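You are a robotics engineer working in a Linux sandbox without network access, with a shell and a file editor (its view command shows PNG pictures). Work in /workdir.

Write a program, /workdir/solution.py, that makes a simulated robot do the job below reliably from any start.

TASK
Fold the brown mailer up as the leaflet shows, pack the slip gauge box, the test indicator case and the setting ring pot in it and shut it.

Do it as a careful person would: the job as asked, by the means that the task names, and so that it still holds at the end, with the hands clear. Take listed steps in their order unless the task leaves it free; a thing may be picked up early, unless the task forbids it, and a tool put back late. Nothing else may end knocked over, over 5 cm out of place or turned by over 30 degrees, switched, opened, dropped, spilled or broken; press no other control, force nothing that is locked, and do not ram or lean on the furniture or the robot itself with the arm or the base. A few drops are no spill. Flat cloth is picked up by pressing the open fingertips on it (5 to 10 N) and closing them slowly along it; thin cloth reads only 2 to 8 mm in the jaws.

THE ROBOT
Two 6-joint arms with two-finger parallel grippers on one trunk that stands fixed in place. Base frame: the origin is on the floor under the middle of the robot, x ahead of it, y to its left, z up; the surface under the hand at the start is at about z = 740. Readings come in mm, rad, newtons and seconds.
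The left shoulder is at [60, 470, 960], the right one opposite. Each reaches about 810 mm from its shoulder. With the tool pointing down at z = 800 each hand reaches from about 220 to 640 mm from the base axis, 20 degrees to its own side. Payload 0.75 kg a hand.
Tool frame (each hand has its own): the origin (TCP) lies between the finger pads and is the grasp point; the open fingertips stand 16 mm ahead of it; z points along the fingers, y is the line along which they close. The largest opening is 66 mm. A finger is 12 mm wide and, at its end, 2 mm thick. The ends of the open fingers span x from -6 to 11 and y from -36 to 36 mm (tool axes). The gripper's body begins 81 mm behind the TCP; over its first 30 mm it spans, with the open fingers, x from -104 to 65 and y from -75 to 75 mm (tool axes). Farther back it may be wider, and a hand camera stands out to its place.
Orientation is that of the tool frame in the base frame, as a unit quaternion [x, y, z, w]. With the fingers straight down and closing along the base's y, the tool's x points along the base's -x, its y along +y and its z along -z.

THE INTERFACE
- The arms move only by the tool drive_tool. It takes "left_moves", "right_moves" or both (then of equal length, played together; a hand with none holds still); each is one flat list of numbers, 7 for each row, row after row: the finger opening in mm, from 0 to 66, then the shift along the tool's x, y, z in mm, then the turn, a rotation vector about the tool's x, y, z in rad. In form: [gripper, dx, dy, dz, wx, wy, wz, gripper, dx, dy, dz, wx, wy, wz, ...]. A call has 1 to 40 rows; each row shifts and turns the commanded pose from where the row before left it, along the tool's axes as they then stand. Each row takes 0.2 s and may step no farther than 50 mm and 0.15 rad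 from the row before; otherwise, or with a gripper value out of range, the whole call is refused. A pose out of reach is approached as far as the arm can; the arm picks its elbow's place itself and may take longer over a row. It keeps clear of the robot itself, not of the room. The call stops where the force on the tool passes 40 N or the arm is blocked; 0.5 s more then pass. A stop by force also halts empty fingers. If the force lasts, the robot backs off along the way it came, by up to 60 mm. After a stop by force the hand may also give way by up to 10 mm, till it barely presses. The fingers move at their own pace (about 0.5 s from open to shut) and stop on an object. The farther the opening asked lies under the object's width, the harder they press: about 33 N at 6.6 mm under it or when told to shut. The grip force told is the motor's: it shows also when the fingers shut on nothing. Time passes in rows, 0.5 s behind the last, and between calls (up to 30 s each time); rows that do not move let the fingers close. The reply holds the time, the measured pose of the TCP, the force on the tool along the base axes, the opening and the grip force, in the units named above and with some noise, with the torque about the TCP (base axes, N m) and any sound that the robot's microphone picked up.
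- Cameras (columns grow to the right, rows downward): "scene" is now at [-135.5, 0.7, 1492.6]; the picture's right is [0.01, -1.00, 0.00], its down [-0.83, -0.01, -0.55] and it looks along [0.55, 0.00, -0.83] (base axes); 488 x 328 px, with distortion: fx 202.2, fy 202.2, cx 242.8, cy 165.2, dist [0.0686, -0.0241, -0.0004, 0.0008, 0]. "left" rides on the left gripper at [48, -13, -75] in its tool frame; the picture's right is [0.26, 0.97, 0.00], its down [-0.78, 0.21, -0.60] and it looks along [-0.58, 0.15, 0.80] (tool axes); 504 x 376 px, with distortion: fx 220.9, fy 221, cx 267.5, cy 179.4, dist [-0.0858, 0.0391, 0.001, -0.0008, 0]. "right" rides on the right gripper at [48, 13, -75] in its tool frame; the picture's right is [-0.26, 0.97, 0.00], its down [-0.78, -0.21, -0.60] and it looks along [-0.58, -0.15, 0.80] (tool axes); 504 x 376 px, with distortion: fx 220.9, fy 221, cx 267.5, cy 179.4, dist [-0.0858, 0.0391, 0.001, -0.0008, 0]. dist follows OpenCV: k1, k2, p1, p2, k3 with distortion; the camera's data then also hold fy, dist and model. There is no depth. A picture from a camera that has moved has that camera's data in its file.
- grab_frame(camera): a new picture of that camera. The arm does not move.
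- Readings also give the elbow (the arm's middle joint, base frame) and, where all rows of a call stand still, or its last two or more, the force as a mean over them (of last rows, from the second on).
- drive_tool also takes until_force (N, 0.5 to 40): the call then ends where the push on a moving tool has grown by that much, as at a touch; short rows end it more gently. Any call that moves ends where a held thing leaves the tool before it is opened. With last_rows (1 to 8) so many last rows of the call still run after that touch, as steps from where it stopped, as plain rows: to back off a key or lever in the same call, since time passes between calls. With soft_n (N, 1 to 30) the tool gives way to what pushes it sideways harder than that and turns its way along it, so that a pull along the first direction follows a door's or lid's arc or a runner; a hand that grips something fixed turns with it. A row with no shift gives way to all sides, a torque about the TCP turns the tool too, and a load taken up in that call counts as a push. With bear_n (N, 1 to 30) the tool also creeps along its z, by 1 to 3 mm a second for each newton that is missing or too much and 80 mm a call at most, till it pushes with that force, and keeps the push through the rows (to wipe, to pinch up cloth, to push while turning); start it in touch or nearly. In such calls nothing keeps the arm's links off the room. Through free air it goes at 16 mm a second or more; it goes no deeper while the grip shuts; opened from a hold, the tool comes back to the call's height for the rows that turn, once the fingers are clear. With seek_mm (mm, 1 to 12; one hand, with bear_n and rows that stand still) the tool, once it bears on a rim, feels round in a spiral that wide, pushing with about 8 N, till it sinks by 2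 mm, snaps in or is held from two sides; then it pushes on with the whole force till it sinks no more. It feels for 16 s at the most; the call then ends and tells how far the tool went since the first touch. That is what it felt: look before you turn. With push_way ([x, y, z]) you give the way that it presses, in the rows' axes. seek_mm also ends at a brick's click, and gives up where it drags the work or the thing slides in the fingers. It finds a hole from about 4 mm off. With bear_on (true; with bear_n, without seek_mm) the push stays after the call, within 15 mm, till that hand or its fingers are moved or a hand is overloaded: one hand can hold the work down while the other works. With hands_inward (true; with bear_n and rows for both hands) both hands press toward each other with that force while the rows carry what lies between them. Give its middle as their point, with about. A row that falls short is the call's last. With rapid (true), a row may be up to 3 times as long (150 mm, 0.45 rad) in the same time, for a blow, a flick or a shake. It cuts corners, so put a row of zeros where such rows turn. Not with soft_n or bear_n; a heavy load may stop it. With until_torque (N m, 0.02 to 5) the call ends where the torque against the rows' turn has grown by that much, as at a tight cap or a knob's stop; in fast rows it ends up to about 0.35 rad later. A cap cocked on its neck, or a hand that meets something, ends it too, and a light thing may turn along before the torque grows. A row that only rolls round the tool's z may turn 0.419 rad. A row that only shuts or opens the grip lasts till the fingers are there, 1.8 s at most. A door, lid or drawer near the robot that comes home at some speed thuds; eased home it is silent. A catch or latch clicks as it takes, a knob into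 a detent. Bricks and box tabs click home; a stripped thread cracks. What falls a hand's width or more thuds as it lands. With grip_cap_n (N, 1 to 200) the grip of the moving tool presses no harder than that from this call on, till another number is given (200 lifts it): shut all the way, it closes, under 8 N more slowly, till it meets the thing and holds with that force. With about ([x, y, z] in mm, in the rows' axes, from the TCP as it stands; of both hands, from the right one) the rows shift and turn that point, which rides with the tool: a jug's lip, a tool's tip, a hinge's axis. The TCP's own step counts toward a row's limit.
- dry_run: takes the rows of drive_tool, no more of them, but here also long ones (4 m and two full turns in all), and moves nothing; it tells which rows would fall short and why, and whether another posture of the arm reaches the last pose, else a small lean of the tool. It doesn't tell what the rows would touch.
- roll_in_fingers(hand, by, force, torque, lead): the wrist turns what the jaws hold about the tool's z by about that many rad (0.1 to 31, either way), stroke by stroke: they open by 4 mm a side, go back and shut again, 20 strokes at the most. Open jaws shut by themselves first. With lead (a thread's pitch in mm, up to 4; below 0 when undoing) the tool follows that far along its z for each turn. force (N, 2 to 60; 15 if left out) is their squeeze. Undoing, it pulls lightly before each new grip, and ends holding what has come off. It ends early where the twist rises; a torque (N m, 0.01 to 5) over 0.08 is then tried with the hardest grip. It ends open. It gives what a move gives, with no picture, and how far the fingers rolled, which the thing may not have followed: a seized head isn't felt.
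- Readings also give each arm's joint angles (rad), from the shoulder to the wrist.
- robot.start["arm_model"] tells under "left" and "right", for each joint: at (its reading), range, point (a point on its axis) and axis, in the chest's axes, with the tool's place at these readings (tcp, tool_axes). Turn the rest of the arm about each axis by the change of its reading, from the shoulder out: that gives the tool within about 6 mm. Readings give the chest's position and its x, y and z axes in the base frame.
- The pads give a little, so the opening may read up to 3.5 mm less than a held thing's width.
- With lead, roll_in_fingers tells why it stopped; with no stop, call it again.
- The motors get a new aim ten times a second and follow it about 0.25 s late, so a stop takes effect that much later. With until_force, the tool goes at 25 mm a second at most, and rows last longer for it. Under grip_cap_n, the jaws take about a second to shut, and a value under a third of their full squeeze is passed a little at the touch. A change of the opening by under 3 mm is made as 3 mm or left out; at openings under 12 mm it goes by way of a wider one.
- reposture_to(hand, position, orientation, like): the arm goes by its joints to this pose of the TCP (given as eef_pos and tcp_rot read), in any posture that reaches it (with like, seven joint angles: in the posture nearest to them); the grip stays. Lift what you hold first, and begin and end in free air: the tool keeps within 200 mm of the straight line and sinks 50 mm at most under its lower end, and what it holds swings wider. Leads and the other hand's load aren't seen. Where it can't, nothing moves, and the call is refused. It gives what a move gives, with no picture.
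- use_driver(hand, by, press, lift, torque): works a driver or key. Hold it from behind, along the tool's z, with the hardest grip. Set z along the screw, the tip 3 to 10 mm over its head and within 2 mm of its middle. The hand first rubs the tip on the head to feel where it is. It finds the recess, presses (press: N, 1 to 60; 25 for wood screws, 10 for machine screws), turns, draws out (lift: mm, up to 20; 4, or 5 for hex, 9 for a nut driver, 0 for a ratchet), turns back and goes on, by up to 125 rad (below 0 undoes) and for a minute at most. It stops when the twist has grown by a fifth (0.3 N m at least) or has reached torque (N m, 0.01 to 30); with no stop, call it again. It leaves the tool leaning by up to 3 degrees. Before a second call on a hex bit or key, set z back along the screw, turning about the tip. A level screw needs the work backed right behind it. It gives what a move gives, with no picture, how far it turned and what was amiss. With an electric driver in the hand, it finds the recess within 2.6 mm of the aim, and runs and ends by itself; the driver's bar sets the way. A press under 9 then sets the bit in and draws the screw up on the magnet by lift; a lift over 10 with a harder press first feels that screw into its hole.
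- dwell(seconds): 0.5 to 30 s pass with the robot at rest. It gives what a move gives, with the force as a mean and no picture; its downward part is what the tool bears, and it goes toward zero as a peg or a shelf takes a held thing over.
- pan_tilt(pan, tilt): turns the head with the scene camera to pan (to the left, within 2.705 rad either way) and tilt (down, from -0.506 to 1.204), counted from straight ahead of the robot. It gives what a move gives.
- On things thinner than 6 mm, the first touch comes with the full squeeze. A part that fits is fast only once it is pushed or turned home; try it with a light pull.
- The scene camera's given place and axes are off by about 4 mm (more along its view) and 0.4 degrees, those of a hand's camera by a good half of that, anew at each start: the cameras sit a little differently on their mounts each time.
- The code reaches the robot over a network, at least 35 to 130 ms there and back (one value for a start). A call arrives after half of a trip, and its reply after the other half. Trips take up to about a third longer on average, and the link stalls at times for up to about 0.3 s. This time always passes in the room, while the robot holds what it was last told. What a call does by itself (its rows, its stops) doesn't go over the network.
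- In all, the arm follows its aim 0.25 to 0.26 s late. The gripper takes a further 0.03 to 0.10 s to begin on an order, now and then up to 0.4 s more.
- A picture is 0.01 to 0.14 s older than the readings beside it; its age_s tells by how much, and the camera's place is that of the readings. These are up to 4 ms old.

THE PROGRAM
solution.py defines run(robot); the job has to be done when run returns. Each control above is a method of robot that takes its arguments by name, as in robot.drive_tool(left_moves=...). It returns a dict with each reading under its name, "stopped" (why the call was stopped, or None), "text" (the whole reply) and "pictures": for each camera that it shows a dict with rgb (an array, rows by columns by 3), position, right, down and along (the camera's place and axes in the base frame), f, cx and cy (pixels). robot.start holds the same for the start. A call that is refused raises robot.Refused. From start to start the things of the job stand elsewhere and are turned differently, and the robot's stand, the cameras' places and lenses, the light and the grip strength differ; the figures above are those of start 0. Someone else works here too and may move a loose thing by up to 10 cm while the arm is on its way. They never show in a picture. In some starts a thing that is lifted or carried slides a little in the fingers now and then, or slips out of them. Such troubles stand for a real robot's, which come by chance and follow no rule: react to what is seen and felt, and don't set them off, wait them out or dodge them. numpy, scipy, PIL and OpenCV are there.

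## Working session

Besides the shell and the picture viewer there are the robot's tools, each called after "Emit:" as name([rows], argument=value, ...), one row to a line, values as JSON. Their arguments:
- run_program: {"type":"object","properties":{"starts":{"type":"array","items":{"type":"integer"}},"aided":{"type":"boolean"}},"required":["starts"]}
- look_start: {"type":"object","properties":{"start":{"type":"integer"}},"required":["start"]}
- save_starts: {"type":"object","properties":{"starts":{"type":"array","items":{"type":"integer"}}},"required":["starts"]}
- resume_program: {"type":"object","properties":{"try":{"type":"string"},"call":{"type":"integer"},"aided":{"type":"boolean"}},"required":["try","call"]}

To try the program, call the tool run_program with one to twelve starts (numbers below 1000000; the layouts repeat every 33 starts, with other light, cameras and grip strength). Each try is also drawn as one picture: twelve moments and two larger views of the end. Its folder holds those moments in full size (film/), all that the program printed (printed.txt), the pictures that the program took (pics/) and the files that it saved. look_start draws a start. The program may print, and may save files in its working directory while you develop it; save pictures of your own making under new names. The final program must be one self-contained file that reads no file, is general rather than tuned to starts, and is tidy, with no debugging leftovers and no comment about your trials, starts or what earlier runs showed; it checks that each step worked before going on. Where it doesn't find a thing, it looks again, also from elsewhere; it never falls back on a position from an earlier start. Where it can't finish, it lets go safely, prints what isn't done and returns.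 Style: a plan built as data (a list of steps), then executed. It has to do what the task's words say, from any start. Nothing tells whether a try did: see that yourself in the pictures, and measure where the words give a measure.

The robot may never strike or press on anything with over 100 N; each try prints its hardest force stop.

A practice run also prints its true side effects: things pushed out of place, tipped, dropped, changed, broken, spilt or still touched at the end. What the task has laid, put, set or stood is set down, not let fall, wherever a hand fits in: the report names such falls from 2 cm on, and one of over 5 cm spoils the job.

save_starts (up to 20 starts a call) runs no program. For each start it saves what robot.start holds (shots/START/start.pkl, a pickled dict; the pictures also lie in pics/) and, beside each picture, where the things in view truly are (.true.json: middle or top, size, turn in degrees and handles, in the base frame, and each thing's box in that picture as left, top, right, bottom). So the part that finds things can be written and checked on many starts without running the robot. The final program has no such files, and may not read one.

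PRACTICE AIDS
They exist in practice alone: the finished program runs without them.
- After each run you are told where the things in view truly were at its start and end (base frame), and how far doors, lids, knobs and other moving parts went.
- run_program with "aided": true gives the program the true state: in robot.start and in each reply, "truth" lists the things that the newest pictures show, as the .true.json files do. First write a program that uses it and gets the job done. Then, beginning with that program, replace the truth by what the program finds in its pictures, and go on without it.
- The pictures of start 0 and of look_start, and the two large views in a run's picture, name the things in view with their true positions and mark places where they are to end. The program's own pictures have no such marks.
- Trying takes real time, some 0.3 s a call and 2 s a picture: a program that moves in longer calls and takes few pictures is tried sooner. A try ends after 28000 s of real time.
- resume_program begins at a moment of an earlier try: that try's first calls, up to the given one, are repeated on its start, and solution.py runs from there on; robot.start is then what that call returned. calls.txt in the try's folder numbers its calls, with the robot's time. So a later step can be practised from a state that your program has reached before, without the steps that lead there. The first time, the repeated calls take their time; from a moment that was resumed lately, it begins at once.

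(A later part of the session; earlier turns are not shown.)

```bash
cd /workdir; cat src/p1_geometry.py src/p2_arms.py
```

```text
"""Folds the brown mailer, packs the three gauges in it and shuts it.

Lengths are in mm, forces in N, moments in N mm, hinge and aiming angles in degrees and joint angles
in rad. The mailer's frame has its origin on the bench under the middle of the base, x to the right,
y toward the lid and z up. The job itself is the list PLAN at the end of the file.
"""
import itertools
from collections import namedtuple

import cv2
import numpy as np
from scipy import ndimage, optimize
from scipy.spatial.transform import Rotation


# ---------------------------------------------------------------------------------------- geometry

X, Y, UP = np.eye(3)
ZERO = np.zeros(3)
BENCH = 740.0
ramp = np.interp


class Setback(Exception):
    """Something did not go as it should; the step is looked at again and repeated."""


def vec(*values):
    return np.array(values, float)


def sin(degrees):
    return np.sin(np.radians(degrees))


def cos(degrees):
    return np.cos(np.radians(degrees))


def norm(v):
    return np.linalg.norm(v, axis=-1)


def unit(v):
    return np.asarray(v, float) / norm(v)[..., None]


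def wrap(degrees, period=360):
    return (degrees + period / 2) % period - period / 2


def pose(rotation=None, position=ZERO):
    T = np.eye(4)
    if rotation is not None:
        T[:3, :3] = rotation
    T[:3, 3] = position
    return T


def twist(turn, position=ZERO):
    """The pose given by a rotation vector in rad and a shift."""
    return pose(cv2.Rodrigues(np.array(turn, float))[0], position)


def turn_of(T):
    return Rotation.from_matrix(T[:3, :3]).as_rotvec()


def inverse(T):
    return pose(T[:3, :3].T, -T[:3, :3].T @ T[:3, 3])


def apply(T, points):
    return np.asarray(points, float) @ T[:3, :3].T + T[:3, 3]


def shifted(T, shift):
    return pose(T[:3, :3], T[:3, 3] + shift)


def hinged(point, axis, degrees):
    """The turn about a line."""
    T = twist(unit(axis) * np.radians(degrees))
    return shifted(T, point - apply(T, point))


def between(T0, T1, share):
    return shifted(T0 @ twist(share * turn_of(inverse(T0) @ T1)), share * (T1 - T0)[:3, 3])


def on_bench(x, y, yaw):
    return twist(np.radians(yaw) * UP, (x, y, BENCH))


def place_of(T):
    """x, y and yaw of a pose on the bench."""
    return vec(T[0, 3], T[1, 3], np.degrees(np.arctan2(T[1, 0], T[0, 0])))


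def heading(azimuth, dip):
    return vec(cos(azimuth) * cos(dip), sin(azimuth) * cos(dip), -sin(dip))


TIP = vec(3, 0, 16)


def tool(point, along, camera_side, tip=TIP):
    """The tool pose that points one way, has its camera on a given side and its tip at a point."""
    z = unit(along)
    y = unit(np.cross(z, camera_side))
    R = np.column_stack([np.cross(y, z), y, z])
    return pose(R, point - R @ tip)


def aim(point, azimuth, dip, roll=0, tip=TIP, side=1):
    """The tool pose by its angles; roll 0 has the camera underneath, side -1 mirrors in x."""
    azimuth = azimuth if side > 0 else 180 - azimuth
    along = heading(azimuth, dip)
    camera_side = apply(hinged(ZERO, along, roll * side), heading(azimuth, dip + 90))
    return tool(vec(side, 1, 1) * point, along, camera_side, tip)


def finger(T, toward, grip):
    """In tool axes, the tip of the finger that lies toward a direction."""
    return TIP + Y * grip / 2 * np.sign(T[:3, 1] @ toward)


def with_finger(T, toward, grip, point):
    """The tool turned as T with the tip of the finger that lies toward a direction at a point."""
    return shifted(T, point - apply(T, finger(T, toward, grip)))


# ---------------------------------------------------------------------------------------- the arms

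LOW = vec(-3.05, -1.815, 0.035, -3.05, -1.83, -3.05)
HIGH = vec(3.05, 1.22, 3.106, 3.05, 2.199, 3.05)
ELBOW = vec(59.55, 0, 300)
FOREARM, HAND = 300.0, 199.7
MASSES = vec(0, 0.79, 0.32, 0.41, 0.11, 0.85)
MASS_CENTRES = vec((0, 0, 0), (20, 0, 200), (0, 0, 105), (0, 0, 50), (0, 0, 45), (-15, 0, -100))
COMPLIANCE = vec(15, 3.3, 3.8, 10, 7, 40) / 1000
FINGER_BALLS = ((3, 2, 10, 6), (0, 6, -6, 11), (-2, 11, -28, 18), (-5, 15, -58, 25))
HAND_BALLS = [(-5, y, -97, 34) for y in (-50, -17, 17, 50)] + [
    (-72, 0, -130, 42), (42, 0, -91, 33), (0, 0, -135, 46), (0, 0, -190, 46)]

# A point of a path: the tool's pose, the force that it is to exert there, and the finger opening.
Way = namedtuple('Way', 'pose force grip', defaults=(ZERO, None))


class Arm:
    """One arm: its kinematics, its calibration and where it has been sent."""

    def __init__(self, rig, name, side):
        self.rig, self.name, self.side = rig, name, side
        self.shoulder = vec(60, 470 * side, 960)
        self.lens_mount = tool(vec(47.7, -12.7 * side, -75), vec(-0.5764, 0.153 * side, 0.8027),
                               vec(0.2566 * side, 0.9665, 0), ZERO) @ twist(-0.0015 * X)
        self.offsets = np.zeros(6)      # the true joint angles less their readings
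        self.mount_error = np.eye(4)
        self.grip = 66.0
        self.rest()

    def links(self, q):
        s = self.side
        joints = ((-s * UP, self.shoulder), (Y, ZERO), (Y, ELBOW), (-s * UP, 200 * UP),
                  (Y, (FOREARM - 200) * UP), (-s * UP, HAND * UP))
        frames = [twist(axis * angle, at) for (axis, at), angle in zip(joints, q)]
        return list(itertools.accumulate(frames, np.matmul))

    def forward(self, q):
        return self.links(q)[-1]

    def solve(self, T, near=None, wrist=1):
        """The joint angles for a pose: those nearest to given ones, or with the wrist bent one way."""
        w = T[:3, 3] - HAND * T[:3, 2] - self.shoulder
        upper = norm(ELBOW)
        c = (w @ w - upper ** 2 - FOREARM ** 2) / (2 * upper * FOREARM)
        if abs(c) > 1:
            return None
        yaw, bend, lead = np.arctan2(w[1], w[0]), np.arccos(c), np.arctan2(ELBOW[0], ELBOW[2])
        lift = (np.arctan2(norm(w[:2]), w[2]) - lead
                - np.arctan2(FOREARM * np.sin(bend), upper + FOREARM * c))
        M = (twist(yaw * UP) @ twist((lift + bend + lead) * Y)).T @ T
        s = self.side
        both = [vec(-s * yaw, lift, bend + lead, -s * np.arctan2(k * M[1, 2], k * M[0, 2]),
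                    k * np.arccos(np.clip(M[2, 2], -1, 1)), -s * np.arctan2(k * M[2, 1], -k * M[2, 0]))
                for k in (wrist, -wrist)]
        return both[0] if near is None else min(both, key=lambda q: np.abs(q - near).sum())

    def margin(self, q):
        """How far true joint angles are from their limits and from the stretched arm."""
        if q is None:
            return -1.0
        q = q - self.offsets
        return min((q - LOW).min(), (HIGH - q).min(), q[2] - 0.4)

    def can(self, *poses, wrist=1):
        """Whether the hand can go through poses one after the other, with some room at its joints."""
        joints = [self.solve(self.rig.frame @ T, wrist=wrist) for T in poses]
        return min(map(self.margin, joints)) > 0.08 and np.abs(np.diff(joints, axis=0)).max() < 1.5

    def loads(self, q, force=ZERO):
        """For each joint: its sag, its lag by friction, and how far it yields to a force at the tip."""
        links = self.links(q)
        s = self.side
        axes = vec(*(T[:3, 1] if i in (1, 2, 4) else -s * T[:3, 2] for i, T in enumerate(links)))
        origins = vec(*(T[:3, 3] for T in links))
        moments = vec(*(m * apply(T, c) for m, T, c in zip(MASSES, links, MASS_CENTRES)))
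        levers = np.cumsum(moments[::-1], 0)[::-1] - np.cumsum(MASSES[::-1])[::-1, None] * origins
        weight = (np.cross(levers / 1000, -9.81 * UP) * axes).sum(1)
        return vec(vec(1, 0, 8, 0, 0, 1) + vec(0, 2.3, 0, 10, 8, 40) * weight,
                   vec(1.7, 5 + 1.1 * abs(weight[1]), 6.4, 3.8, 4, 2.2),
                   COMPLIANCE * (np.cross(axes, apply(links[-1], TIP) - origins) @ force)) / 1000

    def aim_for(self, q, force):
        """The command under which the soft joints rest at q while the tip exerts a force."""
        sag, lag, give = self.loads(q, force)
        self.drag = np.clip(self.drag + (q + give - self.strained) / 0.002, -1, 1)
        self.q, self.force, self.strained = q, force, q + give
        self.command = self.forward(self.strained + self.drag * lag - sag + self.trim)
        return self.command

    def holding_command(self):
        """The command that the robot takes after a stop: the one that keeps the arm where it is."""
        q = self.reading()
        return self.forward(q - self.loads(q)[0])

    def reading(self):
        """The joint readings, refined by the reading of the tool's position."""
        reply = self.rig.reply
        q = np.delete(vec(*reply[self.name + '_joint angles']), 2)
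        finer = self.solve(pose(self.forward(q)[:3, :3], reply[self.name + '_eef_pos']), q)
        return q if finer is None or np.abs(finer - q).max() > 0.006 else finer

    def rest(self):
        """Takes the measured pose for the commanded one, as the robot does after a stop."""
        self.q = self.strained = self.reading()
        self.drag, self.trim, self.force = np.zeros(6), np.zeros(6), ZERO
        self.command, self.adrift = self.holding_command(), True

    def learn(self, share=1.0):
        """Corrects the coming commands by how far the arm now rests from where it was sent."""
        self.trim = self.trim + share * (self.q - self.reading())

    @property
    def goal(self):
        return inverse(self.rig.frame) @ self.forward(self.q + self.offsets)

    @property
    def at(self):
        return inverse(self.rig.frame) @ self.forward(self.reading() + self.offsets)

    @property
    def width(self):
        return self.rig.reply[self.name + '_grip_width']

    @property
    def felt(self):
        return norm(vec(*self.rig.reply[self.name + '_wrist_force']))

    @property
    def other(self):
        return self.rig.right if self.side > 0 else self.rig.left

    def balls(self, q, grip):
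        """Balls (x, y, z, radius) that cover the hand and the forearm."""
        links = self.links(q)
        fingers = [(x, k * (grip / 2 + y), z, r) for k in (-1, 1) for x, y, z, r in FINGER_BALLS]
        hand, forearm = vec(*fingers, *HAND_BALLS), vec(*((0, 0, z, 42) for z in range(0, 241, 60)))
        hand[:, :3], forearm[:, :3] = apply(links[5], hand[:, :3]), apply(links[2], forearm[:, :3])
        return np.vstack([hand, forearm])

    def move(self, *ways, grip=None, **options):
        if grip is not None:
            self.grip = grip
        self.rig.move({self: ways}, **options)

    def set_grip(self, grip):
        """Opens or shuts the fingers where the hand stands and gives the opening that they reach."""
        self.move(Way(self.goal, self.rig.frame[:3, :3].T @ self.force), grip=grip, settle=3)
        return self.width

    def jump(self, q):
        """Goes by the joints to true joint angles; this also sets the command absolutely."""
        self.trim, self.adrift = np.zeros(6), False
        T = self.aim_for(q - self.offsets, ZERO)
        self.rig.call('reposture_to', hand=self.name, position=T[:3, 3].tolist(),
                      orientation=Rotation.from_matrix(T[:3, :3]).as_quat().tolist(),
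                      like=np.insert(self.q, 2, 0).tolist())

    def raised(self, q, height):
        """Joint angles on the way straight up from q, drawn in where the arm would be too short."""
        T, path = self.forward(q), [q]
        inward = unit((self.shoulder - T[:3, 3]) * (1, 1, 0))
        for z in np.arange(30, height + 1, 30):
            options = (self.solve(shifted(T, z * UP + d * inward), path[-1]) for d in (0, z / 2))
            step = next((o for o in options if self.margin(o) > 0 and abs(o - path[-1]).max() < 0.5
                         and o[4] * np.sign(q[4]) > min(0.15, abs(q[4]))), None)
            if step is None:
                return None
            path.append(step)
        return path

    def route(self, goal, grip):
        """A way to true joint angles that keeps clear: up, across by the joints, and down."""
        start = self.q + self.offsets
        other = self.other.balls(self.other.q + self.other.offsets, self.other.grip)
        ups = {h: self.raised(start, h) for h in (0, 60, 120, 210)}
        downs = {h: self.raised(goal, h) for h in (0, 60, 120, 210)}
        aside = self.solve(aim((300, 330 * self.side, 1060), -25 * self.side, 70))
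        best, best_room = None, -8
        for up, down, detour in sorted(itertools.product(ups, downs, (0, 400)), key=sum):
            if ups[up] is None or downs[down] is None:
                continue
            across = [ups[up][-1], *([aside] if detour else []), downs[down][-1]]
            steps = (np.linspace(a, b, 14)[1:] for a, b in zip(across, across[1:]))
            path = np.vstack([ups[up], *steps, downs[down][::-1]])
            balls = vec(*(self.balls(q, grip) for q in path))
            room = self.rig.room(balls, other)
            gone = np.r_[0, np.cumsum(norm(np.diff(balls[..., :3], axis=0)).mean(1))]
            wanted = np.minimum(20, np.minimum(room[0] + gone / 6, room[-1] + (gone[-1] - gone) / 6) - 3)
            if (room - wanted).min() > best_room:
                best, best_room = (ups[up], across, downs[down][::-1]), (room - wanted).min()
            if best_room >= 0:
                break
        if best is None:
            raise Setback(f'the {self.name} hand has no clear way')
        return best

    def travel(self, T, grip=None, wrist=1):
        """Goes through free air to a pose."""
        goal = self.solve(self.rig.frame @ T, wrist=wrist)
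        if self.margin(goal) < 0:
            raise Setback(f'the {self.name} hand cannot reach')
        grip = self.grip if grip is None else grip
        up, across, down = self.route(goal, max(grip, self.grip, self.width))
        self.trim = np.zeros(6)
        pending = up[1:]
        for a, b in zip(across, across[1:]):
            if a[4] * b[4] > 0 and min(abs(a[4]), abs(b[4])) > 0.25:
                A, B = self.forward(a), self.forward(b)
                rows = max(norm(turn_of(inverse(A) @ B)) / 0.2, norm((A - B)[:3, 3]) / 60,
                           np.abs(a - b).max() / 0.22)
                pending += list(np.linspace(a, b, int(rows) + 2)[1:])
            else:
                self.follow(pending, grip)
                self.jump(b)
                pending = []
        self.follow(pending + down[1:], grip)

    def follow(self, path, grip):
        if path or grip != self.grip:
            poses = [inverse(self.rig.frame) @ self.forward(q) for q in path]
            self.move(*poses or [self.goal], grip=grip, step=42, turn=0.13)


class Rig:
    """Both arms. Paths are given in the frame self.frame."""

    def __init__(self, robot):
        self.robot, self.reply = robot, robot.start
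        self.frame = np.eye(4)
        self.obstacles = []     # functions that give the distance of points from a thing
        self.clicks = 0
        self.left, self.right = Arm(self, 'left', 1), Arm(self, 'right', -1)
        self.arms = (self.left, self.right)

    def call(self, name, **arguments):
        try:
            reply = getattr(self.robot, name)(**arguments)
        except self.robot.Refused as refusal:
            for arm in self.arms:
                arm.rest()
            raise Setback(f'refused: {refusal}')
        DEV.called(self, name, arguments, reply)  #dev
        if 'left_eef_pos' in reply:
            self.reply = reply
        self.clicks += sum(line.count('click') for line in reply['text'].splitlines() if 'heard' in line)
        return reply

    def wait(self, seconds):
        self.call('dwell', seconds=seconds)

    def room(self, balls, other):
        """For each set of balls, its least distance from the bench, the stand and everything else."""
        centres = balls[..., :3]
        stand = np.hypot(np.maximum(centres[..., 0] - 165, 0), np.maximum(centres[..., 2] - 850, 0))
        distances = [centres[..., 2] - BENCH - 15, stand,
                     (norm(centres[..., None, :] - other[:, :3]) - other[:, 3]).min(-1)]
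        distances += [distance(centres) for distance in self.obstacles]
        return (np.min(distances, 0) - balls[..., 3]).min(-1)

    def commands(self, paths, step, turn):
        """For each row, each arm's opening and commanded pose; the arms keep in time."""
        rows = []
        for i in range(max(map(len, paths.values()))):
            legs, count = {}, 1
            for arm, ways in paths.items():
                way = ways[min(i, len(ways) - 1)]
                way = way if isinstance(way, Way) else Way(way)
                a = Way(arm.forward(arm.q + arm.offsets), arm.force, arm.grip)
                b = Way(self.frame @ way.pose, self.frame[:3, :3] @ way.force,
                        arm.grip if way.grip is None else way.grip)
                legs[arm] = a, b
                count = max(count, norm((a.pose - b.pose)[:3, 3]) / step, norm(a.force - b.force) / 4,
                            norm(turn_of(inverse(a.pose) @ b.pose)) / turn)
            done = 0
            while done < 1 - 1e-9:
                for part in (1, 2, 4, 8, 16):
                    share = min(1, done + 1 / np.ceil(count - 1e-6) / part)
                    joints = {arm: arm.solve(between(a.pose, b.pose, share), arm.q)
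                              for arm, (a, b) in legs.items()}
                    for arm, q in joints.items():
                        if arm.margin(q) < 0:
                            raise Setback(f'the {arm.name} hand cannot follow its path')
                    if all(abs(q - arm.offsets - arm.q).max() < 0.25 for arm, q in joints.items()):
                        break
                done = share
                for arm, (a, b) in legs.items():
                    arm.grip = a.grip + (b.grip - a.grip) * share
                    arm.aim_for(joints[arm] - arm.offsets, a.force + (b.force - a.force) * share)
                rows.append({arm: (arm.grip, arm.command) for arm in self.arms})
        return rows

    def move(self, paths, step=34.0, turn=0.11, settle=0, carrying=False):
        """Moves one or both arms along lists of poses or Ways."""
        before = {arm: dict(vars(arm)) for arm in self.arms}
        try:
            rows = self.commands(paths, step, turn)
        except Setback:
            for arm in self.arms:
                vars(arm).update(before[arm])
            raise
        rows += rows[-1:] * settle
        told, moving = {arm: before[arm]['command'] for arm in self.arms}, list(paths)
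        while rows:
            moves, sent = {arm.name + '_moves': [] for arm in moving}, []
            while rows and len(sent) < 40:
                changes = {arm: inverse(told[arm]) @ rows[0][arm][1] for arm in moving}
                size = max(max(norm(T[:3, 3]) / 49, norm(turn_of(T)) / 0.145) for T in changes.values())
                for arm, change in changes.items():
                    change = between(np.eye(4), change, 1 / max(1, np.ceil(size)))
                    told[arm] = told[arm] @ change
                    numbers = (np.clip(rows[0][arm][0], 0, 66), *change[:3, 3], *turn_of(change))
                    moves[arm.name + '_moves'] += map(float, numbers)
                sent.append(rows.pop(0) if size <= 1 else rows[0])
            reply = self.call('drive_tool', **moves)
            stopped = reply['stopped'] or ''
            if 'left the tool' in stopped and not carrying:
                rows = sent[int(stopped.split('row ')[1].split()[0].strip(':')) - 1:] + rows
                told, moving = {arm: arm.holding_command() for arm in self.arms}, self.arms
                self.left.adrift = self.right.adrift = True
            elif stopped or 'out of reach' in reply['text']:
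                for arm in self.arms:
                    arm.rest()
                raise Setback(stopped.split(';')[0] or 'a pose was out of reach')
```

```bash
cd /workdir; sed -i '$d' dev/env.py; cat src/p3_mailer.py src/p4_vision.py
```

```text
# -------------------------------------------------------------------------------------- the mailer

CARD = 3.0
SIDES = {-1: 'left', 1: 'right'}
Panel = namedtuple('Panel', 'parent point axis outline')


def mailer_panels():
    """The flat blank: each panel with its parent, its crease and its outline."""
    def across(parent, y, half):
        return Panel(parent, vec(0, y, CARD / 2), X * np.sign(y),
                     vec(*half, *((-u, v) for u, v in half[::-1] if u)))

    def along(parent, side, x, outline):
        return Panel(parent, vec(side * x, 0, CARD / 2), -side * Y, vec(*outline) * (side, 1))

    panels = {
        'base': across(None, 1, [(98, -56.5), (98, 56.5)]),
        'front': across('base', -56.5, [(0, -98.6), (7.6, -101.4), (11.3, -109.6), (95, -109.6),
                                        (95, -56.5)]),
        'back': across('base', 56.5, [(95, 56.5), (95, 109.5)]),
        'lid': across('back', 109.5, [(87, 109.5), (87, 219)]),
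        'tuck': across('lid', 219, [(82, 219), (82, 246), (80, 253), (76, 259), (70, 263.2),
                                    (63, 265.2)])}
    ear = vec((95, 59.3), (146.7, 63), (146.7, 92), (123, 105.2), (95, 107.7))
    wing = [(87, 112.7), (99, 116.2), (106, 122), (114, 130.6), (122, 142.6), (130.6, 158.6),
            (130.6, 196.9), (87, 212.4)]
    inner = [(158.2, 53.5), (208.6, 50.5), (208.6, 40), (211.2, 39), (211.2, 20), (208.6, 19)]
    for s, side in SIDES.items():
        panels.update({
            f'{side} front ear': along('front', s, 95, ear * (1, -1)),
            f'{side} back ear': along('back', s, 95, ear),
            f'{side} wing': along('lid', s, 87, wing),
            f'{side} outer': along('base', s, 98.3, [(98.3, -56.5), (151.3, -56.5), (151.3, 56.5),
                                                     (98.3, 56.5)]),
            f'{side} top': along(f'{side} outer', s, 151.3, [(151.3, -54), (158.2, -54), (158.2, 54),
                                                             (151.3, 54)]),
            f'{side} inner': along(f'{side} top', s, 158.2, inner + [(u, -v) for u, v in inner[::-1]])})
    return panels


PANELS = mailer_panels()
CREASES = list(PANELS)[1:]


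def named(side, *parts):
    return [f'{SIDES[side]} {part}' for part in parts]


def folded(angles, place=np.eye(4)):
    """Each panel's frame (in which it has the flat blank's coordinates) at given crease angles."""
    frames = {'base': place}
    for name in CREASES:
        parent, point, axis, _ = PANELS[name]
        angle = angles.get(name, 0)
        frames[name] = frames[parent] @ hinged(point, axis, angle) if angle else frames[parent]
    return frames


def card_distance(frames, points):
    distances = []
    for name, frame in frames.items():
        p, outline = apply(inverse(frame), points), PANELS[name].outline
        distances.append(norm(p - np.clip(p, (*outline.min(0), 0), (*outline.max(0), CARD))))
    return np.min(distances, 0)


def carries(crease, panel):
    """Whether a panel turns with a crease."""
    return panel == crease or panel != 'base' and carries(crease, PANELS[panel].parent)


def rim_points():
    """Points along all outlines: the number of the panel, the place and the outward direction."""
    rows = []
    loops = [(i, panel.outline, 1) for i, panel in enumerate(PANELS.values())]
    for i, loop, sense in loops + [(0, slot, -1) for slot in SLOTS]:
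        sense *= np.sign(cv2.contourArea(np.float32(loop), True))
        for a, b in zip(loop, np.roll(loop, -1, 0)):
            count, (dx, dy) = max(1, round(norm(b - a) / 6)), sense * unit(b - a)
            rows += [(i, *a + (b - a) * (k + 0.5) / count, CARD / 2, dy, -dx, 0) for k in range(count)]
    rows = vec(*rows)
    return rows[:, 0].astype(int), rows[:, 1:4], rows[:, 4:]


def panel_map():
    """The flat blank as a picture of panel numbers, two pixels to the mm."""
    numbers = np.full((1120, 1120), -1, np.int16)
    for i, loop in [*enumerate(panel.outline for panel in PANELS.values()), *((-1, s) for s in SLOTS)]:
        cv2.fillPoly(numbers, [np.int32(np.round((loop + 280) * 2))], i)
    return numbers


SLOTS = [vec((-2.6, -11.7), (2.6, -11.7), (2.6, 11.7), (-2.6, 11.7)) + (x, y)
         for x in (-91.3, 91.3) for y in (-30, 30)]
RIM_PANELS, RIM_POINTS, RIM_NORMALS = rim_points()
PANEL_MAP = panel_map()
PANEL_DEPTH = ndimage.distance_transform_edt(ndimage.binary_closing(PANEL_MAP >= 0, iterations=8)) / 2
CARRIED = np.array([[carries(crease, panel) for panel in PANELS] for crease in CREASES])


def inside_blank(points):
    """How far points lie inside the rim of the flat blank."""
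    return ndimage.map_coordinates(PANEL_DEPTH, (points[:, 1::-1].T + 280) * 2, order=0)


def meetings(frames, eye, points):
    """For each panel and point, the share of the way from the eye at which the panel is met."""
    T = vec(*map(inverse, frames.values()))
    start, rays = (T[:, :3, :3] @ eye + T[:, :3, 3])[..., None], T[:, :3, :3] @ (points - eye).T
    shares = []
    for height in (0, CARD):
        share = (height - start[:, 2]) / (rays[:, 2] + 1e-9)
        u, v = (np.clip((start[:, i] + share * rays[:, i] + 280.25) * 2, 0, 1119).astype(int)
                for i in (0, 1))
        met = (PANEL_MAP[v, u] == np.arange(len(T))[:, None]) & (share > 0)
        shares.append(np.where(met, share, np.inf))
    return np.minimum(*shares)


# ---------------------------------------------------------------------------------------- pictures

def soft(value, low, high):
    return np.clip((value - low) / (high - low), 0, 1)


def moved_by(T, change):
    """A pose shifted and turned about its own origin, both along the base's axes."""
    return pose((twist(change[3:]) @ T)[:3, :3], T[:3, 3] + change[:3])


def bench_grid(middle, half, step):
    x, y = np.mgrid[-half:half + 1e-6:step, -half:half + 1e-6:step]
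    return np.stack([middle[0] + x, middle[1] + y, np.full(x.shape, BENCH)], -1)


def paint(grid, outline, value, image):
    """Fills an outline on the bench in an image that belongs to a grid."""
    cells = (outline[:, 1::-1] - grid[0, 0, 1::-1]) / (grid[1, 0, 0] - grid[0, 0, 0])
    return cv2.fillPoly(image, [np.int32(cells * 16)], value, shift=4)


class View:
    """A picture without its distortion, its camera's pose, and how unsure that is (mm, degrees)."""

    def __init__(self, picture, camera, slack):
        self.camera, self.slack = camera, np.repeat([slack[0], np.radians(slack[1])], 3)
        self.lens = vec((picture['f'], 0, picture['cx'] - 0.5), (0, picture['fy'], picture['cy'] - 0.5),
                        (0, 0, 1))
        plain = cv2.undistort(np.float32(picture['rgb']), self.lens, vec(*picture['dist']))
        red, green, blue = cv2.split(cv2.GaussianBlur(plain, (0, 0), 0.6) + 8)
        self.light, self.tint = (red + green + blue) / 3, red - blue
        self.warmth, self.greenness = np.log(red / blue), np.log(green ** 2 / red / blue)
        self.known = np.float32(plain.any(2))
        tan = soft(self.warmth, 0.14, 0.24) * soft(abs(self.greenness - 0.1), 0.26, 0.18)
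        other = np.maximum.reduce([soft(-self.warmth, 0.14, 0.24), soft(self.warmth, 0.24, 0.34),
                                   soft(self.light / np.percentile(self.light, 80), 0.64, 0.84)])
        self.card = np.float32(tan - (1 - tan) * other)     # 0 on the dark grey of the robot

    @property
    def eye(self):
        return self.camera[:3, 3]

    def pixels(self, points):
        seen = (points - self.eye) @ self.camera[:3, :3] @ self.lens.T
        return seen[..., :2] / np.maximum(seen[..., 2:], 10)

    def sample(self, image, points):
        """The values of an image at a two-dimensional array of points."""
        return cv2.remap(image, np.float32(self.pixels(points)), None, cv2.INTER_LINEAR)

    def hide(self, points, margin):
        """Takes what lies behind a convex body for unknown."""
        hull = cv2.convexHull(np.int32(np.clip(self.pixels(points), -3000, 3000)))
        cv2.fillConvexPoly(self.known, hull, 0)
        cv2.polylines(self.known, [hull], True, 0, 2 * margin)
        self.card *= self.known

    def shadow(self, points):
        """The points of the bench that lie behind given ones."""
        return self.eye + (points - self.eye) * (self.eye[2] - BENCH) / (self.eye[2] - points[..., 2:])

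    def ground(self):
        """For each pixel, the point of the bench's plane that it shows."""
        v, u = np.indices(self.card.shape)
        rays = np.dstack([u, v, np.ones_like(u)]) @ np.linalg.inv(self.lens).T @ self.camera[:3, :3].T
        return self.eye + rays * (BENCH - self.eye[2]) / np.minimum(rays[..., 2:], -0.05)

    def outline(self, points):
        """The outline on the bench of what a convex body covers."""
        return cv2.convexHull(np.float32(self.shadow(points)[:, :2]))[:, 0]

    def seek(self, evidence, shapes_at, guess, distance, yaws, step):
        """The place near a guess at which shapes on the bench agree best with evidence, and how well."""
        stamps = {yaw: shapes_at(on_bench(*guess[:2], yaw)) for yaw in yaws}
        size = max(norm(shape[:, :2] - guess[:2]).max() for shapes in stamps.values() for shape, _ in shapes)
        size, distance = step * np.ceil(size / step), step * np.ceil(distance / step)
        seen = self.sample(np.float32(evidence * self.known), bench_grid(guess, size + distance, step))
        grid, best = bench_grid(guess, size, step), (None, -np.inf)
        for yaw, shapes in stamps.items():
            stamp = np.zeros(grid.shape[:2], np.float32)
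            for shape, value in shapes:
                paint(grid, shape, value, stamp)
            scores = cv2.matchTemplate(seen, stamp, cv2.TM_CCORR) / np.abs(stamp).sum()
            if scores.max() > best[1]:
                cell = vec(*np.unravel_index(scores.argmax(), scores.shape))
                best = vec(*guess[:2] + cell * step - distance, yaw), scores.max()
        return best

    def rim(self, frames, panels=CARRIED[0] | True):
        """The rim points in sight: which, where, the way across the rim, and whether card is behind."""
        T = vec(*frames.values())[RIM_PANELS]
        points = np.einsum('nij,nj->ni', T[:, :3, :3], RIM_POINTS) + T[:, :3, 3]
        outward, face = np.einsum('nij,nj->ni', T[:, :3, :3], RIM_NORMALS), T[:, :3, 2]
        sight = self.eye - points
        face = -face * np.sign((sight * face).sum(1) * (sight * outward).sum(1))[:, None]
        points += face * CARD / 2
        across = unit(np.cross(sight, np.cross(face, outward)))
        across *= np.sign((across * (outward + face)).sum(1))[:, None]
        depth = (points - self.eye) @ self.camera[:3, 2]
        across *= depth[:, None] / self.lens[0, 0]
        half = vec(*self.card.shape[::-1]) / 2
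        inside = (abs(self.pixels(points) - half) < half + 20).all(1)
        chosen = np.flatnonzero((depth > 40) & inside & panels[RIM_PANELS])
        points, across = points[chosen], across[chosen]
        beside = meetings(frames, self.eye, points + 2 * across).min(0)
        free = np.isinf(beside) | ((beside - 1) * norm(sight[chosen]) > 8)
        free &= (1 - meetings(frames, self.eye, points).min(0)) * norm(sight[chosen]) < 6
        return chosen[free], points[free], across[free], np.isfinite(beside[free])

    def profiles(self, points, across, backed, reach):
        """Pixel offsets across the rim, and for each point how much each looks like the rim."""
        steps = np.arange(-reach - 2, reach + 2.1, 0.5)
        probes = points[:, None] + steps[:, None] * across[:, None]
        card, tint, light = (self.sample(image, probes) for image in (self.card, self.tint, self.light))
        inside, outside, level = card[:, :-8] > 0.3, card[:, 8:], light[:, 4:-4] + 20
        bare = np.where(inside & (outside < -0.3), tint[:, 3:-5] - tint[:, 5:-3], 0)
        on_card = np.where(inside & (outside > 0.3), abs(light[:, 3:-5] - light[:, 5:-3]), 0)
        seen = (np.abs(card[:, len(steps) // 2 + np.r_[-4, 4]]) > 0.3).all(1)
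        return steps[4:-4], np.maximum(np.where(backed[:, None], on_card, bare), 0) / level, seen

    def misses(self, frames, reach):
        """The rim points that are found, with the way across and how many pixels off they lie."""
        chosen, points, across, backed = self.rim(frames)
        if not len(chosen):
            return chosen, points, across, np.zeros(0), 0
        steps, strength, seen = self.profiles(points, across, backed, reach)
        best = (strength * np.exp(-0.5 * (steps / reach) ** 2)).argmax(1)
        weights = strength ** 2 * (abs(steps - steps[best, None]) <= 1.5)
        found = (strength[np.arange(len(best)), best] > 0.04) & (~backed | (reach <= 4))
        misses = weights[found] @ steps / weights[found].sum(1)
        share = (abs(misses[~backed[found]]) < 1.5).sum() / max(1, (seen & ~backed | found & ~backed).sum())
        return chosen[found], points[found], across[found], misses, share


Fit = namedtuple('Fit', 'place angles cameras spread information shares count')


def fit_rim(views, place, angles, spread, reaches):
    """Fits the mailer's place and creases, and the cameras, to the rim in the pictures.

    spread tells how unsure x, y, yaw and each crease are beforehand.
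    """
    given = [view.camera for view in views]
    start = np.r_[place, [angles.get(name, 0) for name in CREASES], np.zeros(6 * len(views))]
    prior = np.diag(np.concatenate([np.maximum(spread, 1e-3), *(view.slack for view in views)]) ** -2.0)
    state, size = start.copy(), 3 + len(CREASES)
    for reach in reaches:
        frames = folded(dict(zip(CREASES, state[3:])), on_bench(*state[:3]))
        axes = vec(UP, *(frames[name][:3, :3] @ PANELS[name].axis for name in CREASES)) * np.radians(1)
        pivots = vec(frames['base'][:3, 3], *(apply(frames[name], PANELS[name].point) for name in CREASES))
        slopes, misses, shares = [], [], []
        for i, view in enumerate(views):
            own = slice(size + 6 * i, size + 6 * i + 6)
            view.camera = moved_by(given[i], state[own])
            chosen, points, across, miss, share = view.misses(frames, reach)
            per_mm = across / (across ** 2).sum(1, keepdims=True)
            slope = np.zeros((len(chosen), len(state)))
            slope[:, :2] = per_mm[:, :2]
            slope[:, 2:size] = np.einsum('nki,ni->nk', np.cross(axes, points[:, None] - pivots), per_mm)
            slope[:, 3:size] *= CARRIED.T[RIM_PANELS[chosen]]
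            slope[:, own] = -np.c_[per_mm, np.cross(points - view.eye, per_mm)]
            slopes, misses, shares = slopes + [slope], misses + [miss], shares + [share]
        slope, miss, change = np.vstack(slopes), np.concatenate(misses), np.zeros(len(state))
        for tolerance in np.geomspace(reach, max(0.7, reach / 5), 6):
            weighted = slope.T / (1 + ((miss - slope @ change) / tolerance) ** 2) / max(1.5, reach / 2) ** 2
            information = weighted @ slope
            change = np.linalg.solve(information + prior, weighted @ miss - prior @ (state - start))
        state = state + change
    cameras = []
    for view, camera, change in zip(views, given, state[size:].reshape(-1, 6)):
        view.camera = camera
        cameras.append(moved_by(camera, change))
    return Fit(state[:3], dict(zip(CREASES, state[3:])), cameras,
               np.sqrt(np.diag(np.linalg.inv(information + prior)))[:size], information, shares, len(miss))


def outlines(frames):
    return [apply(frame, np.c_[PANELS[name].outline, np.full(len(PANELS[name].outline), CARD / 2)])
            for name, frame in frames.items()]


def seek_mailer(view, angles, guess, distance, yaws):
    def shapes_at(place):
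        return [(view.shadow(outline), 1) for outline in outlines(folded(angles, place))]
    return view.seek(view.card, shapes_at, guess, distance, yaws, 5)


def block(size, grown=0, base=0):
    """Points on the edges of a box with rounded corners: length, width, height and corner radius."""
    length, width, height, radius = size
    turns = np.arange(0, 360, 90)[:, None] + np.linspace(0, 90, 4)
    radius = max(radius, -grown)
    middles = vec((1, 1), (-1, 1), (-1, -1), (1, -1))[:, None] * (length / 2 - radius, width / 2 - radius)
    ring = (middles + (radius + grown) * np.stack([cos(turns), sin(turns)], -1)).reshape(-1, 2)
    return np.vstack([np.c_[ring, np.full(len(ring), z)] for z in (base, base + height)])


def rim_of(size):
    """Points close together all round the foot of a block."""
    ring = block(size)[:16]
    return np.vstack([np.linspace(a, b, 1 + int(norm(b - a) / 10)) for a, b in zip(ring, np.roll(ring, -1, 0))])


def seek_layers(view, evidence, layers, guess, distance, yaws, step):
    """The place of a thing that is given as bodies with the evidence due on each, and how clear it is."""
    def shapes_at(place):
        return [(view.outline(apply(place, points)), value) for points, value in layers]
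    place, _ = view.seek(evidence, shapes_at, guess, distance, yaws, step)
    turns = np.arange(-6, 7, 1.5) if len(yaws) > 1 else vec(0)
    return view.seek(evidence, shapes_at, place, 2 * step, place[2] + turns, step / 3)


def off_bench(view):
    """1 where the picture shows something that is neither bench nor card, else -1."""
    blue = view.light * np.exp(-view.warmth / 2)
    bright = soft(blue / np.median(blue[view.warmth < -0.4]), 0.8, 0.9)
    bench = soft(-view.warmth, 0.12, 0.2) * np.maximum(bright, soft(-view.warmth, 0.4, 0.5))
    return 1 - 2 * np.maximum(bench, view.card)


def camera_of(picture):
    axes = np.column_stack([picture[name] for name in ('right', 'down', 'along')])
    return pose(Rotation.from_matrix(axes).as_matrix(), picture['position'])


def agreement(views, frames, moving):
    """How well the pictures bear the mailer out, by the card it covers and the moving panels' rims."""
    total, shapes = 0, outlines(frames)
    for view in views:
        mask = np.zeros(view.card.shape, np.float32)
        for shape in shapes:
            cv2.fillPoly(mask, [np.int32(np.clip(view.pixels(shape), -2000, 2000) * 16)], 1, shift=4)
        total += np.vdot(mask, view.card) * norm(view.eye - frames['base'][:3, 3]) / view.lens[0, 0] / COVER
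        _, points, across, backed = view.rim(frames, moving)
        if len(points):
            _, strength, seen = view.profiles(points, across, backed, 1.5)
            total += (soft(strength.max(1), 0.02, 0.09) - BASE) @ seen
    return total
COVER, BASE = 25, 0.35  #dev


def scan_crease(views, place, angles, creases, span):
    """The angle, common to some creases, that the pictures bear out best."""
    moving = CARRIED[CREASES.index(creases[0])]
    expected = np.mean([angles[name] for name in creases])

    def score(angle):
        frames = folded({**angles, **{name: angles[name] + angle - expected for name in creases}}, place)
        return agreement(views, frames, moving) + 3 * (angle == expected)
    best = max([expected, *np.arange(*span, 5 / len(creases))], key=score)
    return {name: angles[name] + best - expected for name in creases}
```

```bash
cd /workdir; cat src/p5_job.py; cat dev/trk.py; cat dev/env.py | head -22
```

```text
# ---------------------------------------------------------------------------- what the robot knows

TRAY = (260, 140, 14, 12)
TRAY_LAYERS = ((block(TRAY, 20), -1), (block(TRAY), 1), (block(TRAY, -25), 0.15))
TRAY_FLOOR = 4
UNDER_STAND = 152       # flat things may go this far under the robot's stand
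LEAFLET_WIDTH, LEAFLET_HEIGHT = 420, 270
FINGER_HULL = vec(*((x, y, z) for xs, ys, z in (((-2, 8), (0, 2), 16), ((-22, 17), (0, 22), -32),
                                                ((-31, 21), (0, 27), -55)) for x in xs for y in ys))
MAP = bench_grid((500, 0), 900, 4)
# Each: the swing from the shoulder's line, the tool's dip and roll, and the camera's distance.
SURVEY_VIEWS = ((0, 75, 0, 340), (-40, 60, -70, 330), (0, 88, -130, 300), (40, 60, -30, 330),
                (40, 75, 70, 280), (0, 88, 130, 300), (-40, 55, 60, 330), (-60, 65, 0, 300))
LOOK_VIEWS = ((-20, 62, 0, 330), (10, 75, 0, 350), (-40, 65, 0, 300))
ARM_SPREAD = np.r_[np.radians([0.8, 0.5, 0.5, 2.3, 1.6, 2.8]), np.full(3, 1.8), np.radians(np.full(3, 0.25))]
Sighting = namedtuple('Sighting', 'arm joints round camera weights')


def viewpoint(arm, target, swing, dip, roll, distance):
    """A pose from which the hand's camera sees a point past the fingers, or None."""
    way = target - arm.shoulder
    for less in range(0, 50, 5):
        T = aim(ZERO, np.degrees(np.arctan2(way[1], way[0])) + swing * arm.side * (1 - less / 60),
                dip - less, roll * arm.side)
        ray = T[:3, :3] @ unit(vec(-0.245, 0.06 * arm.side, 0.966))
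        T = shifted(T, target - distance * ray - apply(T, arm.lens_mount[:3, 3]))
        q = arm.solve(T)
        if arm.margin(q) > 0.1 and q[2] > 0.75 and T[2, 3] > BENCH + 110 and q[4] > 0.25:
            return T
    return None


def on_map(image, points):
    cells = (points[..., :2] - MAP[0, 0, :2]) / 4
    return ndimage.map_coordinates(image, np.moveaxis(cells, -1, 0), order=1, mode='nearest')


def distance_map(taken):
    return 4 * (ndimage.distance_transform_edt(~taken) - ndimage.distance_transform_edt(taken))


def footprint(shapes):
    image = np.zeros(MAP.shape[:2], np.uint8)
    for shape in shapes:
        paint(MAP, shape, 1, image)
    return image > 0


class Job:
    """The robot with what it knows of the bench and the things on it."""

    def __init__(self, robot):
        self.rig = Rig(robot)
        self.left, self.right = self.arms = self.rig.arms
        self.angles = dict.fromkeys(CREASES, 0.0)
        self.creased = set()            # the creases that have been worked on
        self.head_error = np.zeros(6)
        self.sightings, self.rounds = [], []
        self.leaflet = self.tray = self.tray_home = self.tray_away = self.flat_site = None
        self.clutter = self.support = None      # maps of the distance from things and from the bench's edge
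        self.notes = set()              # what was felt or heard to be done
        self.attempt = 0

    @property
    def place(self):
        return place_of(self.rig.frame)

    @place.setter
    def place(self, place):
        self.rig.frame = on_bench(*place)

    def local(self, T):
        return inverse(self.rig.frame) @ T

    def frames(self, **angles):
        return folded({**self.angles, **angles})

    def mailer_distance(self, points):
        return card_distance(folded(self.angles, self.rig.frame), points)

    def leaflet_distance(self, points):
        p = apply(inverse(on_bench(*self.leaflet)), points)
        p[..., 0] -= 0.2 * np.clip(p[..., 2], 0, LEAFLET_HEIGHT)
        return norm(p - np.clip(p, (0, -LEAFLET_WIDTH / 2, 0), (200, LEAFLET_WIDTH / 2, LEAFLET_HEIGHT)))

    def depth(self, y):
        """How far ahead the leaflet's foot is at a given y."""
        return self.leaflet[0] - (y - self.leaflet[1]) * np.tan(np.radians(self.leaflet[2]))

    def view(self, arm=None):
        """A new picture from a hand's camera, or else from the head's."""
        name = arm.name if arm else 'scene'
        picture = self.rig.call('grab_frame', camera=name)['pictures'][name]
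        if not arm:
            return View(picture, moved_by(camera_of(picture), self.head_error), (2, 0.2))
        joints = arm.solve(camera_of(picture) @ inverse(arm.lens_mount), arm.q)
        joints = arm.reading() if joints is None else joints
        hand = arm.forward(joints + arm.offsets)
        view = View(picture, hand @ arm.lens_mount @ arm.mount_error, (0.8, 0.2))
        view.joints = joints
        for k in (-1, 1):
            view.hide(apply(hand, (FINGER_HULL + Y * arm.width / 2) * (1, k, 1)), 5)
        return view

    def survey(self):
        """Finds the blank, the tray, the leaflet and the free part of the bench from the head."""
        for arm in self.arms:
            arm.jump(arm.solve(aim((330, 560 * arm.side, 1020), 15 * arm.side, 85)))
        pan, tilt = ((0, 0.88), (-0.2, 0.98), (0.2, 0.8))[self.attempt % 3]
        self.rig.call('pan_tilt', pan=pan, tilt=tilt)
        self.rig.wait(1)
        view = self.view()
        place, _ = seek_mailer(view, {}, vec(420, -150), 350, range(-180, 180, 6))
        blank = fit_rim([view], place, {}, np.r_[20, 20, 10, np.zeros(len(CREASES))], (4, 3, 2, 2))
        blue = view.sample(np.float32(view.warmth < -0.4), MAP) > 0.5
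        surface = MAP[ndimage.binary_opening(blue, np.ones((3, 3)), iterations=8)]
        self.support = distance_map(~footprint([cv2.convexHull(np.float32(surface[:, :2]))[:, 0]]))
        other = off_bench(view)
        tray, clearness = seek_layers(view, other * (on_map(self.support, view.ground()) > 0), TRAY_LAYERS,
                                      vec(400, 150), 260, range(0, 180, 8), 7)
        DEV.say('survey', tray, '%.2f' % clearness, DEV.truth.get('outgoing tray', {}).get('centre'), loud=True)  #dev
        if blank.shares[0] < 0.6 or clearness < 0.5:
            raise Setback('the blank or the tray is not in sight')

        def foot(place):
            strip = vec((0, -1, 0), (1, -1, 0), (1, 1, 0), (0, 1, 0))
            return [(apply(place, strip * (60, LEAFLET_WIDTH / 2 + 25, 0) - 30 * X), -1),
                    (apply(place, strip * (30, LEAFLET_WIDTH / 2, 0)), 1)]
        bright = view.light > np.percentile(view.light, 70)
        self.leaflet, _ = view.seek(np.where(bright, other, -1), foot, vec(620, -100), 280, range(-30, 31, 2), 5)
        loose = footprint([*outlines(folded({}, on_bench(*blank.place))),
                           view.outline(apply(on_bench(*tray), block(TRAY)))])
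        glare = bright & (view.warmth < 0.05)
        things = (view.sample(np.float32(other * ~glare), MAP) > 0) & (self.support > 45)
        things = ndimage.binary_opening(things & (distance_map(loose) > 16), np.ones((3, 2)))
        things |= self.leaflet_distance(MAP) == 0
        self.clutter = distance_map(np.maximum.accumulate(things))
        self.place, self.tray, self.tray_home = blank.place, tray, tray
        self.flat_site, self.tray_away = flat_site(self), tray_parking(self)
        self.rig.obstacles = [self.mailer_distance, self.leaflet_distance]

    def calibrate(self):
        """Shows the flat blank to both hands' cameras from many sides, and sets the arms right by it."""
        found = []
        for arm in self.arms:
            for option in SURVEY_VIEWS:
                T = viewpoint(arm, apply(self.rig.frame, 30 * Y), *option)
                try:
                    if T is None:
                        continue
                    arm.travel(self.local(T), 66)
                except Setback:
                    continue
                self.rig.wait(0.5)
                view = self.view(arm)
                view.slack = np.repeat([15, 0.045], 3)
                fit = fit_rim([view], self.place, {}, np.zeros(3 + len(CREASES)), (28, 20, 14, 9, 6, 4, 3, 3))
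                if fit.shares[0] > 0.55 and fit.count > 70:
                    noise = np.linalg.inv(fit.information[-6:, -6:]) / 4 + np.diag(np.repeat([0.3, 0.0014], 3) ** 2)
                    weights = np.linalg.cholesky(np.linalg.inv(noise)).T
                    found.append(Sighting(arm, view.joints, len(self.rounds), fit.cameras[0], weights))
                DEV.say('cal', arm.name, option, '%.2f' % fit.shares[0], fit.count)  #dev
            self.withdraw(arm)
        if len(found) < 7:
            raise Setback('the blank is hardly seen from the hands')
        self.sightings += found
        self.rounds.append(self.place)
        self.adjust()
        view = self.view()
        view.camera, view.slack = moved_by(view.camera, -self.head_error), np.repeat([6, 0.008], 3)
        better = fit_rim([view], self.place, {}, np.zeros(3 + len(CREASES)), (6, 4, 3, 2, 2)).cameras[0]
        self.head_error = np.r_[(better - view.camera)[:3, 3], turn_of(better @ inverse(view.camera))]

    def adjust(self):
        """Finds the joint offsets and camera mounts that agree best with all sightings."""
        spread = np.r_[ARM_SPREAD, ARM_SPREAD, np.tile([10, 10, 1], len(self.rounds))]

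        def errors(guess):
            values = guess * spread
            for arm, own in zip(self.arms, values[:24].reshape(2, 12)):
                arm.offsets, arm.mount_error = own[:6], twist(own[9:], own[6:9])
            places = self.rounds + values[24:].reshape(-1, 3)
            self.place, result = places[-1], [guess]
            for arm, joints, index, seen, weights in self.sightings:
                camera = (on_bench(*self.rounds[index]) @ inverse(on_bench(*places[index]))
                          @ arm.forward(joints + arm.offsets) @ arm.lens_mount @ arm.mount_error)
                result.append(weights @ np.r_[(camera - seen)[:3, 3], turn_of(camera @ inverse(seen))])
            return np.concatenate(result)
        plain = optimize.least_squares(errors, np.zeros(len(spread)), method='lm', max_nfev=150).x
        errors(optimize.least_squares(errors, plain, loss='soft_l1', f_scale=2, max_nfev=6).x)
        DEV.say('adjust', 'n %d rms %.2f' % (len(self.sightings), errors(plain)[len(spread):].std()), *(np.degrees(a.offsets) for a in self.arms), self.place - place_of(DEV.place()), loud=True)  #dev

    def withdraw(self, arm, variant=0):
        """Takes a hand to where its camera sees the mailer from its own side."""
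        target = apply(self.rig.frame, (0, 20, 30))
        poses = (viewpoint(arm, point, *option) for option in LOOK_VIEWS[variant:] + LOOK_VIEWS[:variant]
                 for point in (target, (target + vec(400, 100 * arm.side, 770)) / 2))
        T = next((T for T in poses if T is not None and T[1, 3] * arm.side > -130),
                 aim((330, 250 * arm.side, 1000), -40 * arm.side, 70))
        arm.travel(self.local(T), 66)
        if arm.adrift:
            arm.jump(arm.q + arm.offsets)

    def stand_aside(self, arm):
        arm.travel(self.local(aim((330, 560 * arm.side, 1020), 15 * arm.side, 85)), 66)

    def look(self, creases=()):
        """Finds the mailer's place and crease angles anew; the given creases may be at any angle."""
        self.creased.update(creases)
        for variant in range(len(LOOK_VIEWS)):
            for arm in sorted(self.arms, key=lambda arm: -(self.rig.frame @ arm.goal)[2, 3]):
                self.withdraw(arm, variant)
            self.rig.wait(0.5)
            views = [self.view(), *map(self.view, self.arms)]
            if self.track(views, creases):
                return views
        raise Setback('the mailer cannot be made out')

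    def match(self, views, place, creases):
        """The fit that is reached from a place, with the given creases tried at all angles."""
        given, angles = [view.camera for view in views], dict(self.angles)
        fixed = np.r_[12, 12, 4, np.zeros(len(CREASES))]
        fit = fit_rim(views, place, angles, fixed, (14, 9, 6, 4))
        for name in [name for name in CREASES if name in creases and 'inner' not in name] * 2:
            rolled = [name, name.replace('top', 'inner')] if 'top' in name else [name]
            angles.update(scan_crease(views, on_bench(*fit.place), angles, rolled, (-50 * ('ear' in name), 111)))
        loose = fixed + np.r_[0, 0, 0, [4 if name in self.creased else 0.3 for name in CREASES]]
        return fit_rim(views, fit.place, angles, loose, (8, 5, 3, 3))

    def track(self, views, creases):
        DEV.before(self, views, creases, 'look')  #dev
        fit = self.match(views, self.place, creases)
        if min(fit.shares) < 0.75:
            place, _ = seek_mailer(views[0], self.angles, self.place, 160, self.place[2] + np.arange(-45, 46, 5))
            fits = (fit, self.match(views, place, self.creased))
            fit = max(fits, key=lambda fit: agreement(views, folded(fit.angles, on_bench(*fit.place)), CARRIED[0] | True))
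        DEV.after(self, fit)  #dev
        if np.median(fit.shares) < 0.65:
            return False
        self.place, self.angles = fit.place, fit.angles
        return True

    def glance(self, arm, **angles):
        """Makes sure from close by that the mailer still lies where it did."""
        view = self.view(arm)
        DEV.glance(self, view, angles)  #dev
"""trk.py MODE [runs]: replay recorded looks through Job.track. MODE: rec (recorded prior), old (angles of the look before), far (moved)"""
import sys; args=sys.argv[1:]
exec(open('/workdir/dev/env.py').read())
for a in [a for a in args if '=' in a]: exec(a)
args=[a for a in args if '=' not in a]
def views_of(L,k):
    V=[]
    for i,c,s,kn in zip(k['pics'],k['cameras'],k['slack'],k['known']):
        v=View(L['pics'][i],c,(1,1)); v.slack=s; v.known=np.float32(np.unpackbits(np.frombuffer(zlib.decompress(kn),np.uint8))[:v.card.size].reshape(v.card.shape)); v.card*=v.known; V.append(v)
    return V
if __name__=='__main__':
  mode=args[0]; rng=np.random.default_rng(1); job=Job(Still(shot(6)[0])); DEV.before=lambda *a:None; DEV.after=lambda j,f:setattr(DEV,'fit',f); N=bad=0; T=[]; E=[]
  for d in sorted(sum((glob.glob(f'/workdir/runs/{r}*') for r in args[1:]),[])):
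    L=pickle.load(open(d+'/log.pkl','rb')); last={}
    for k in L['looks']:
        if k['kind']!='look': continue
        place,ang=k['true']; prev,last=last,ang
        if not k['creases'] and mode!='far' or not k['creased'] and rng.random()<.6: continue
        job.place=k['place']; job.angles=dict(k['angles']); job.creased=set(k['creased']); job.notes=k['notes']
        if mode=='old': job.angles.update({c:prev[c] for c in k['creases'] if c in prev})
        if mode=='far': a=rng.uniform(0,360); job.place=job.place+vec(cos(a),sin(a),0)*rng.uniform(25,100)+(0,0,rng.uniform(-20,20))
        V=views_of(L,k); t0=time.process_time(); ok=job.track(V,k['creases']); T.append(time.process_time()-t0); f=DEV.fit; e=f.place-place; e[2]=wrap(e[2])
        fresh={c for c in ang if k['stamp'].get(TRUE[c],-9)>k['n']-5}
        ea={c:f.angles[c]-v for c,v in ang.items() if c in fresh and abs(f.angles[c]-v)>(6 if 'top' not in c and 'inner' not in c else 14)}; N+=1; E.append(e)
        if not ok or ea or norm(e[:2])>5 or abs(e[2])>2:
            bad+=1; print(d.split('/')[-1],k['n'],k['tag'],ok,e,np.round(f.shares,2)*100,' '.join(f'{SHORT[c]}={ang[c]:.0f}>{f.angles[c]:.0f}' for c in ea))
  print(mode,N,'bad',bad,'cpu mean %.1f max %.1f'%(np.mean(T),max(T)),'std',np.std(E,0))
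"""loads the src parts into the caller's namespace"""
import glob,pickle,json,sys,time,os
_src=''.join(open(f).read() for f in sorted(glob.glob('/workdir/src/p[0-9]_*.py')))+open('/workdir/src/d_dev.py').read()
open('/tmp/_all.py','w').write(_src); exec(compile(_src,'/tmp/_all.py','exec')); print=_print
class Still:
    class Refused(Exception): pass
    def __init__(s,start): s.start=start
def shot(n):
    st=pickle.load(open(f'/workdir/shots/{n}/start.pkl','rb')); tr={}
    for c in ('left','right','scene'):
        for t in json.load(open(f'/workdir/shots/{n}/pics/000_{c}.true.json'))['things']: tr[t['name'].replace('brown mailer ','')]=t
    return st,tr
def runlog(name): return pickle.load(open(sorted(glob.glob(f'/workdir/runs/{name}'))[-1]+'/log.pkl','rb'))
def true_place(tr): t=tr['brown mailer']; return on_bench(*t['centre'][:2],t['yaw'])
def montage(ims,cols,path='/tmp/m.png',size=None):
    if size: ims=[cv2.resize(i,size,interpolation=cv2.INTER_AREA if size[0]<i.shape[1] else cv2.INTER_CUBIC) for i in ims]
    ims=list(ims)
    while len(ims)%cols: ims.append(ims[0]*0)
    cv2.imwrite(path,np.vstack([np.hstack(ims[i:i+cols]) for i in range(0,len(ims),cols)])[:,:,::-1])
def scene_pose(p): return pose(Rotation.from_matrix(np.c_[p['right'],p['down'],p['along']]).as_matrix(),p['position'])
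def draw(view,frames,camera=None,sc=2,card=False,rgb=None):
    c0=view.camera; view.camera=c0 if camera is None else camera
```

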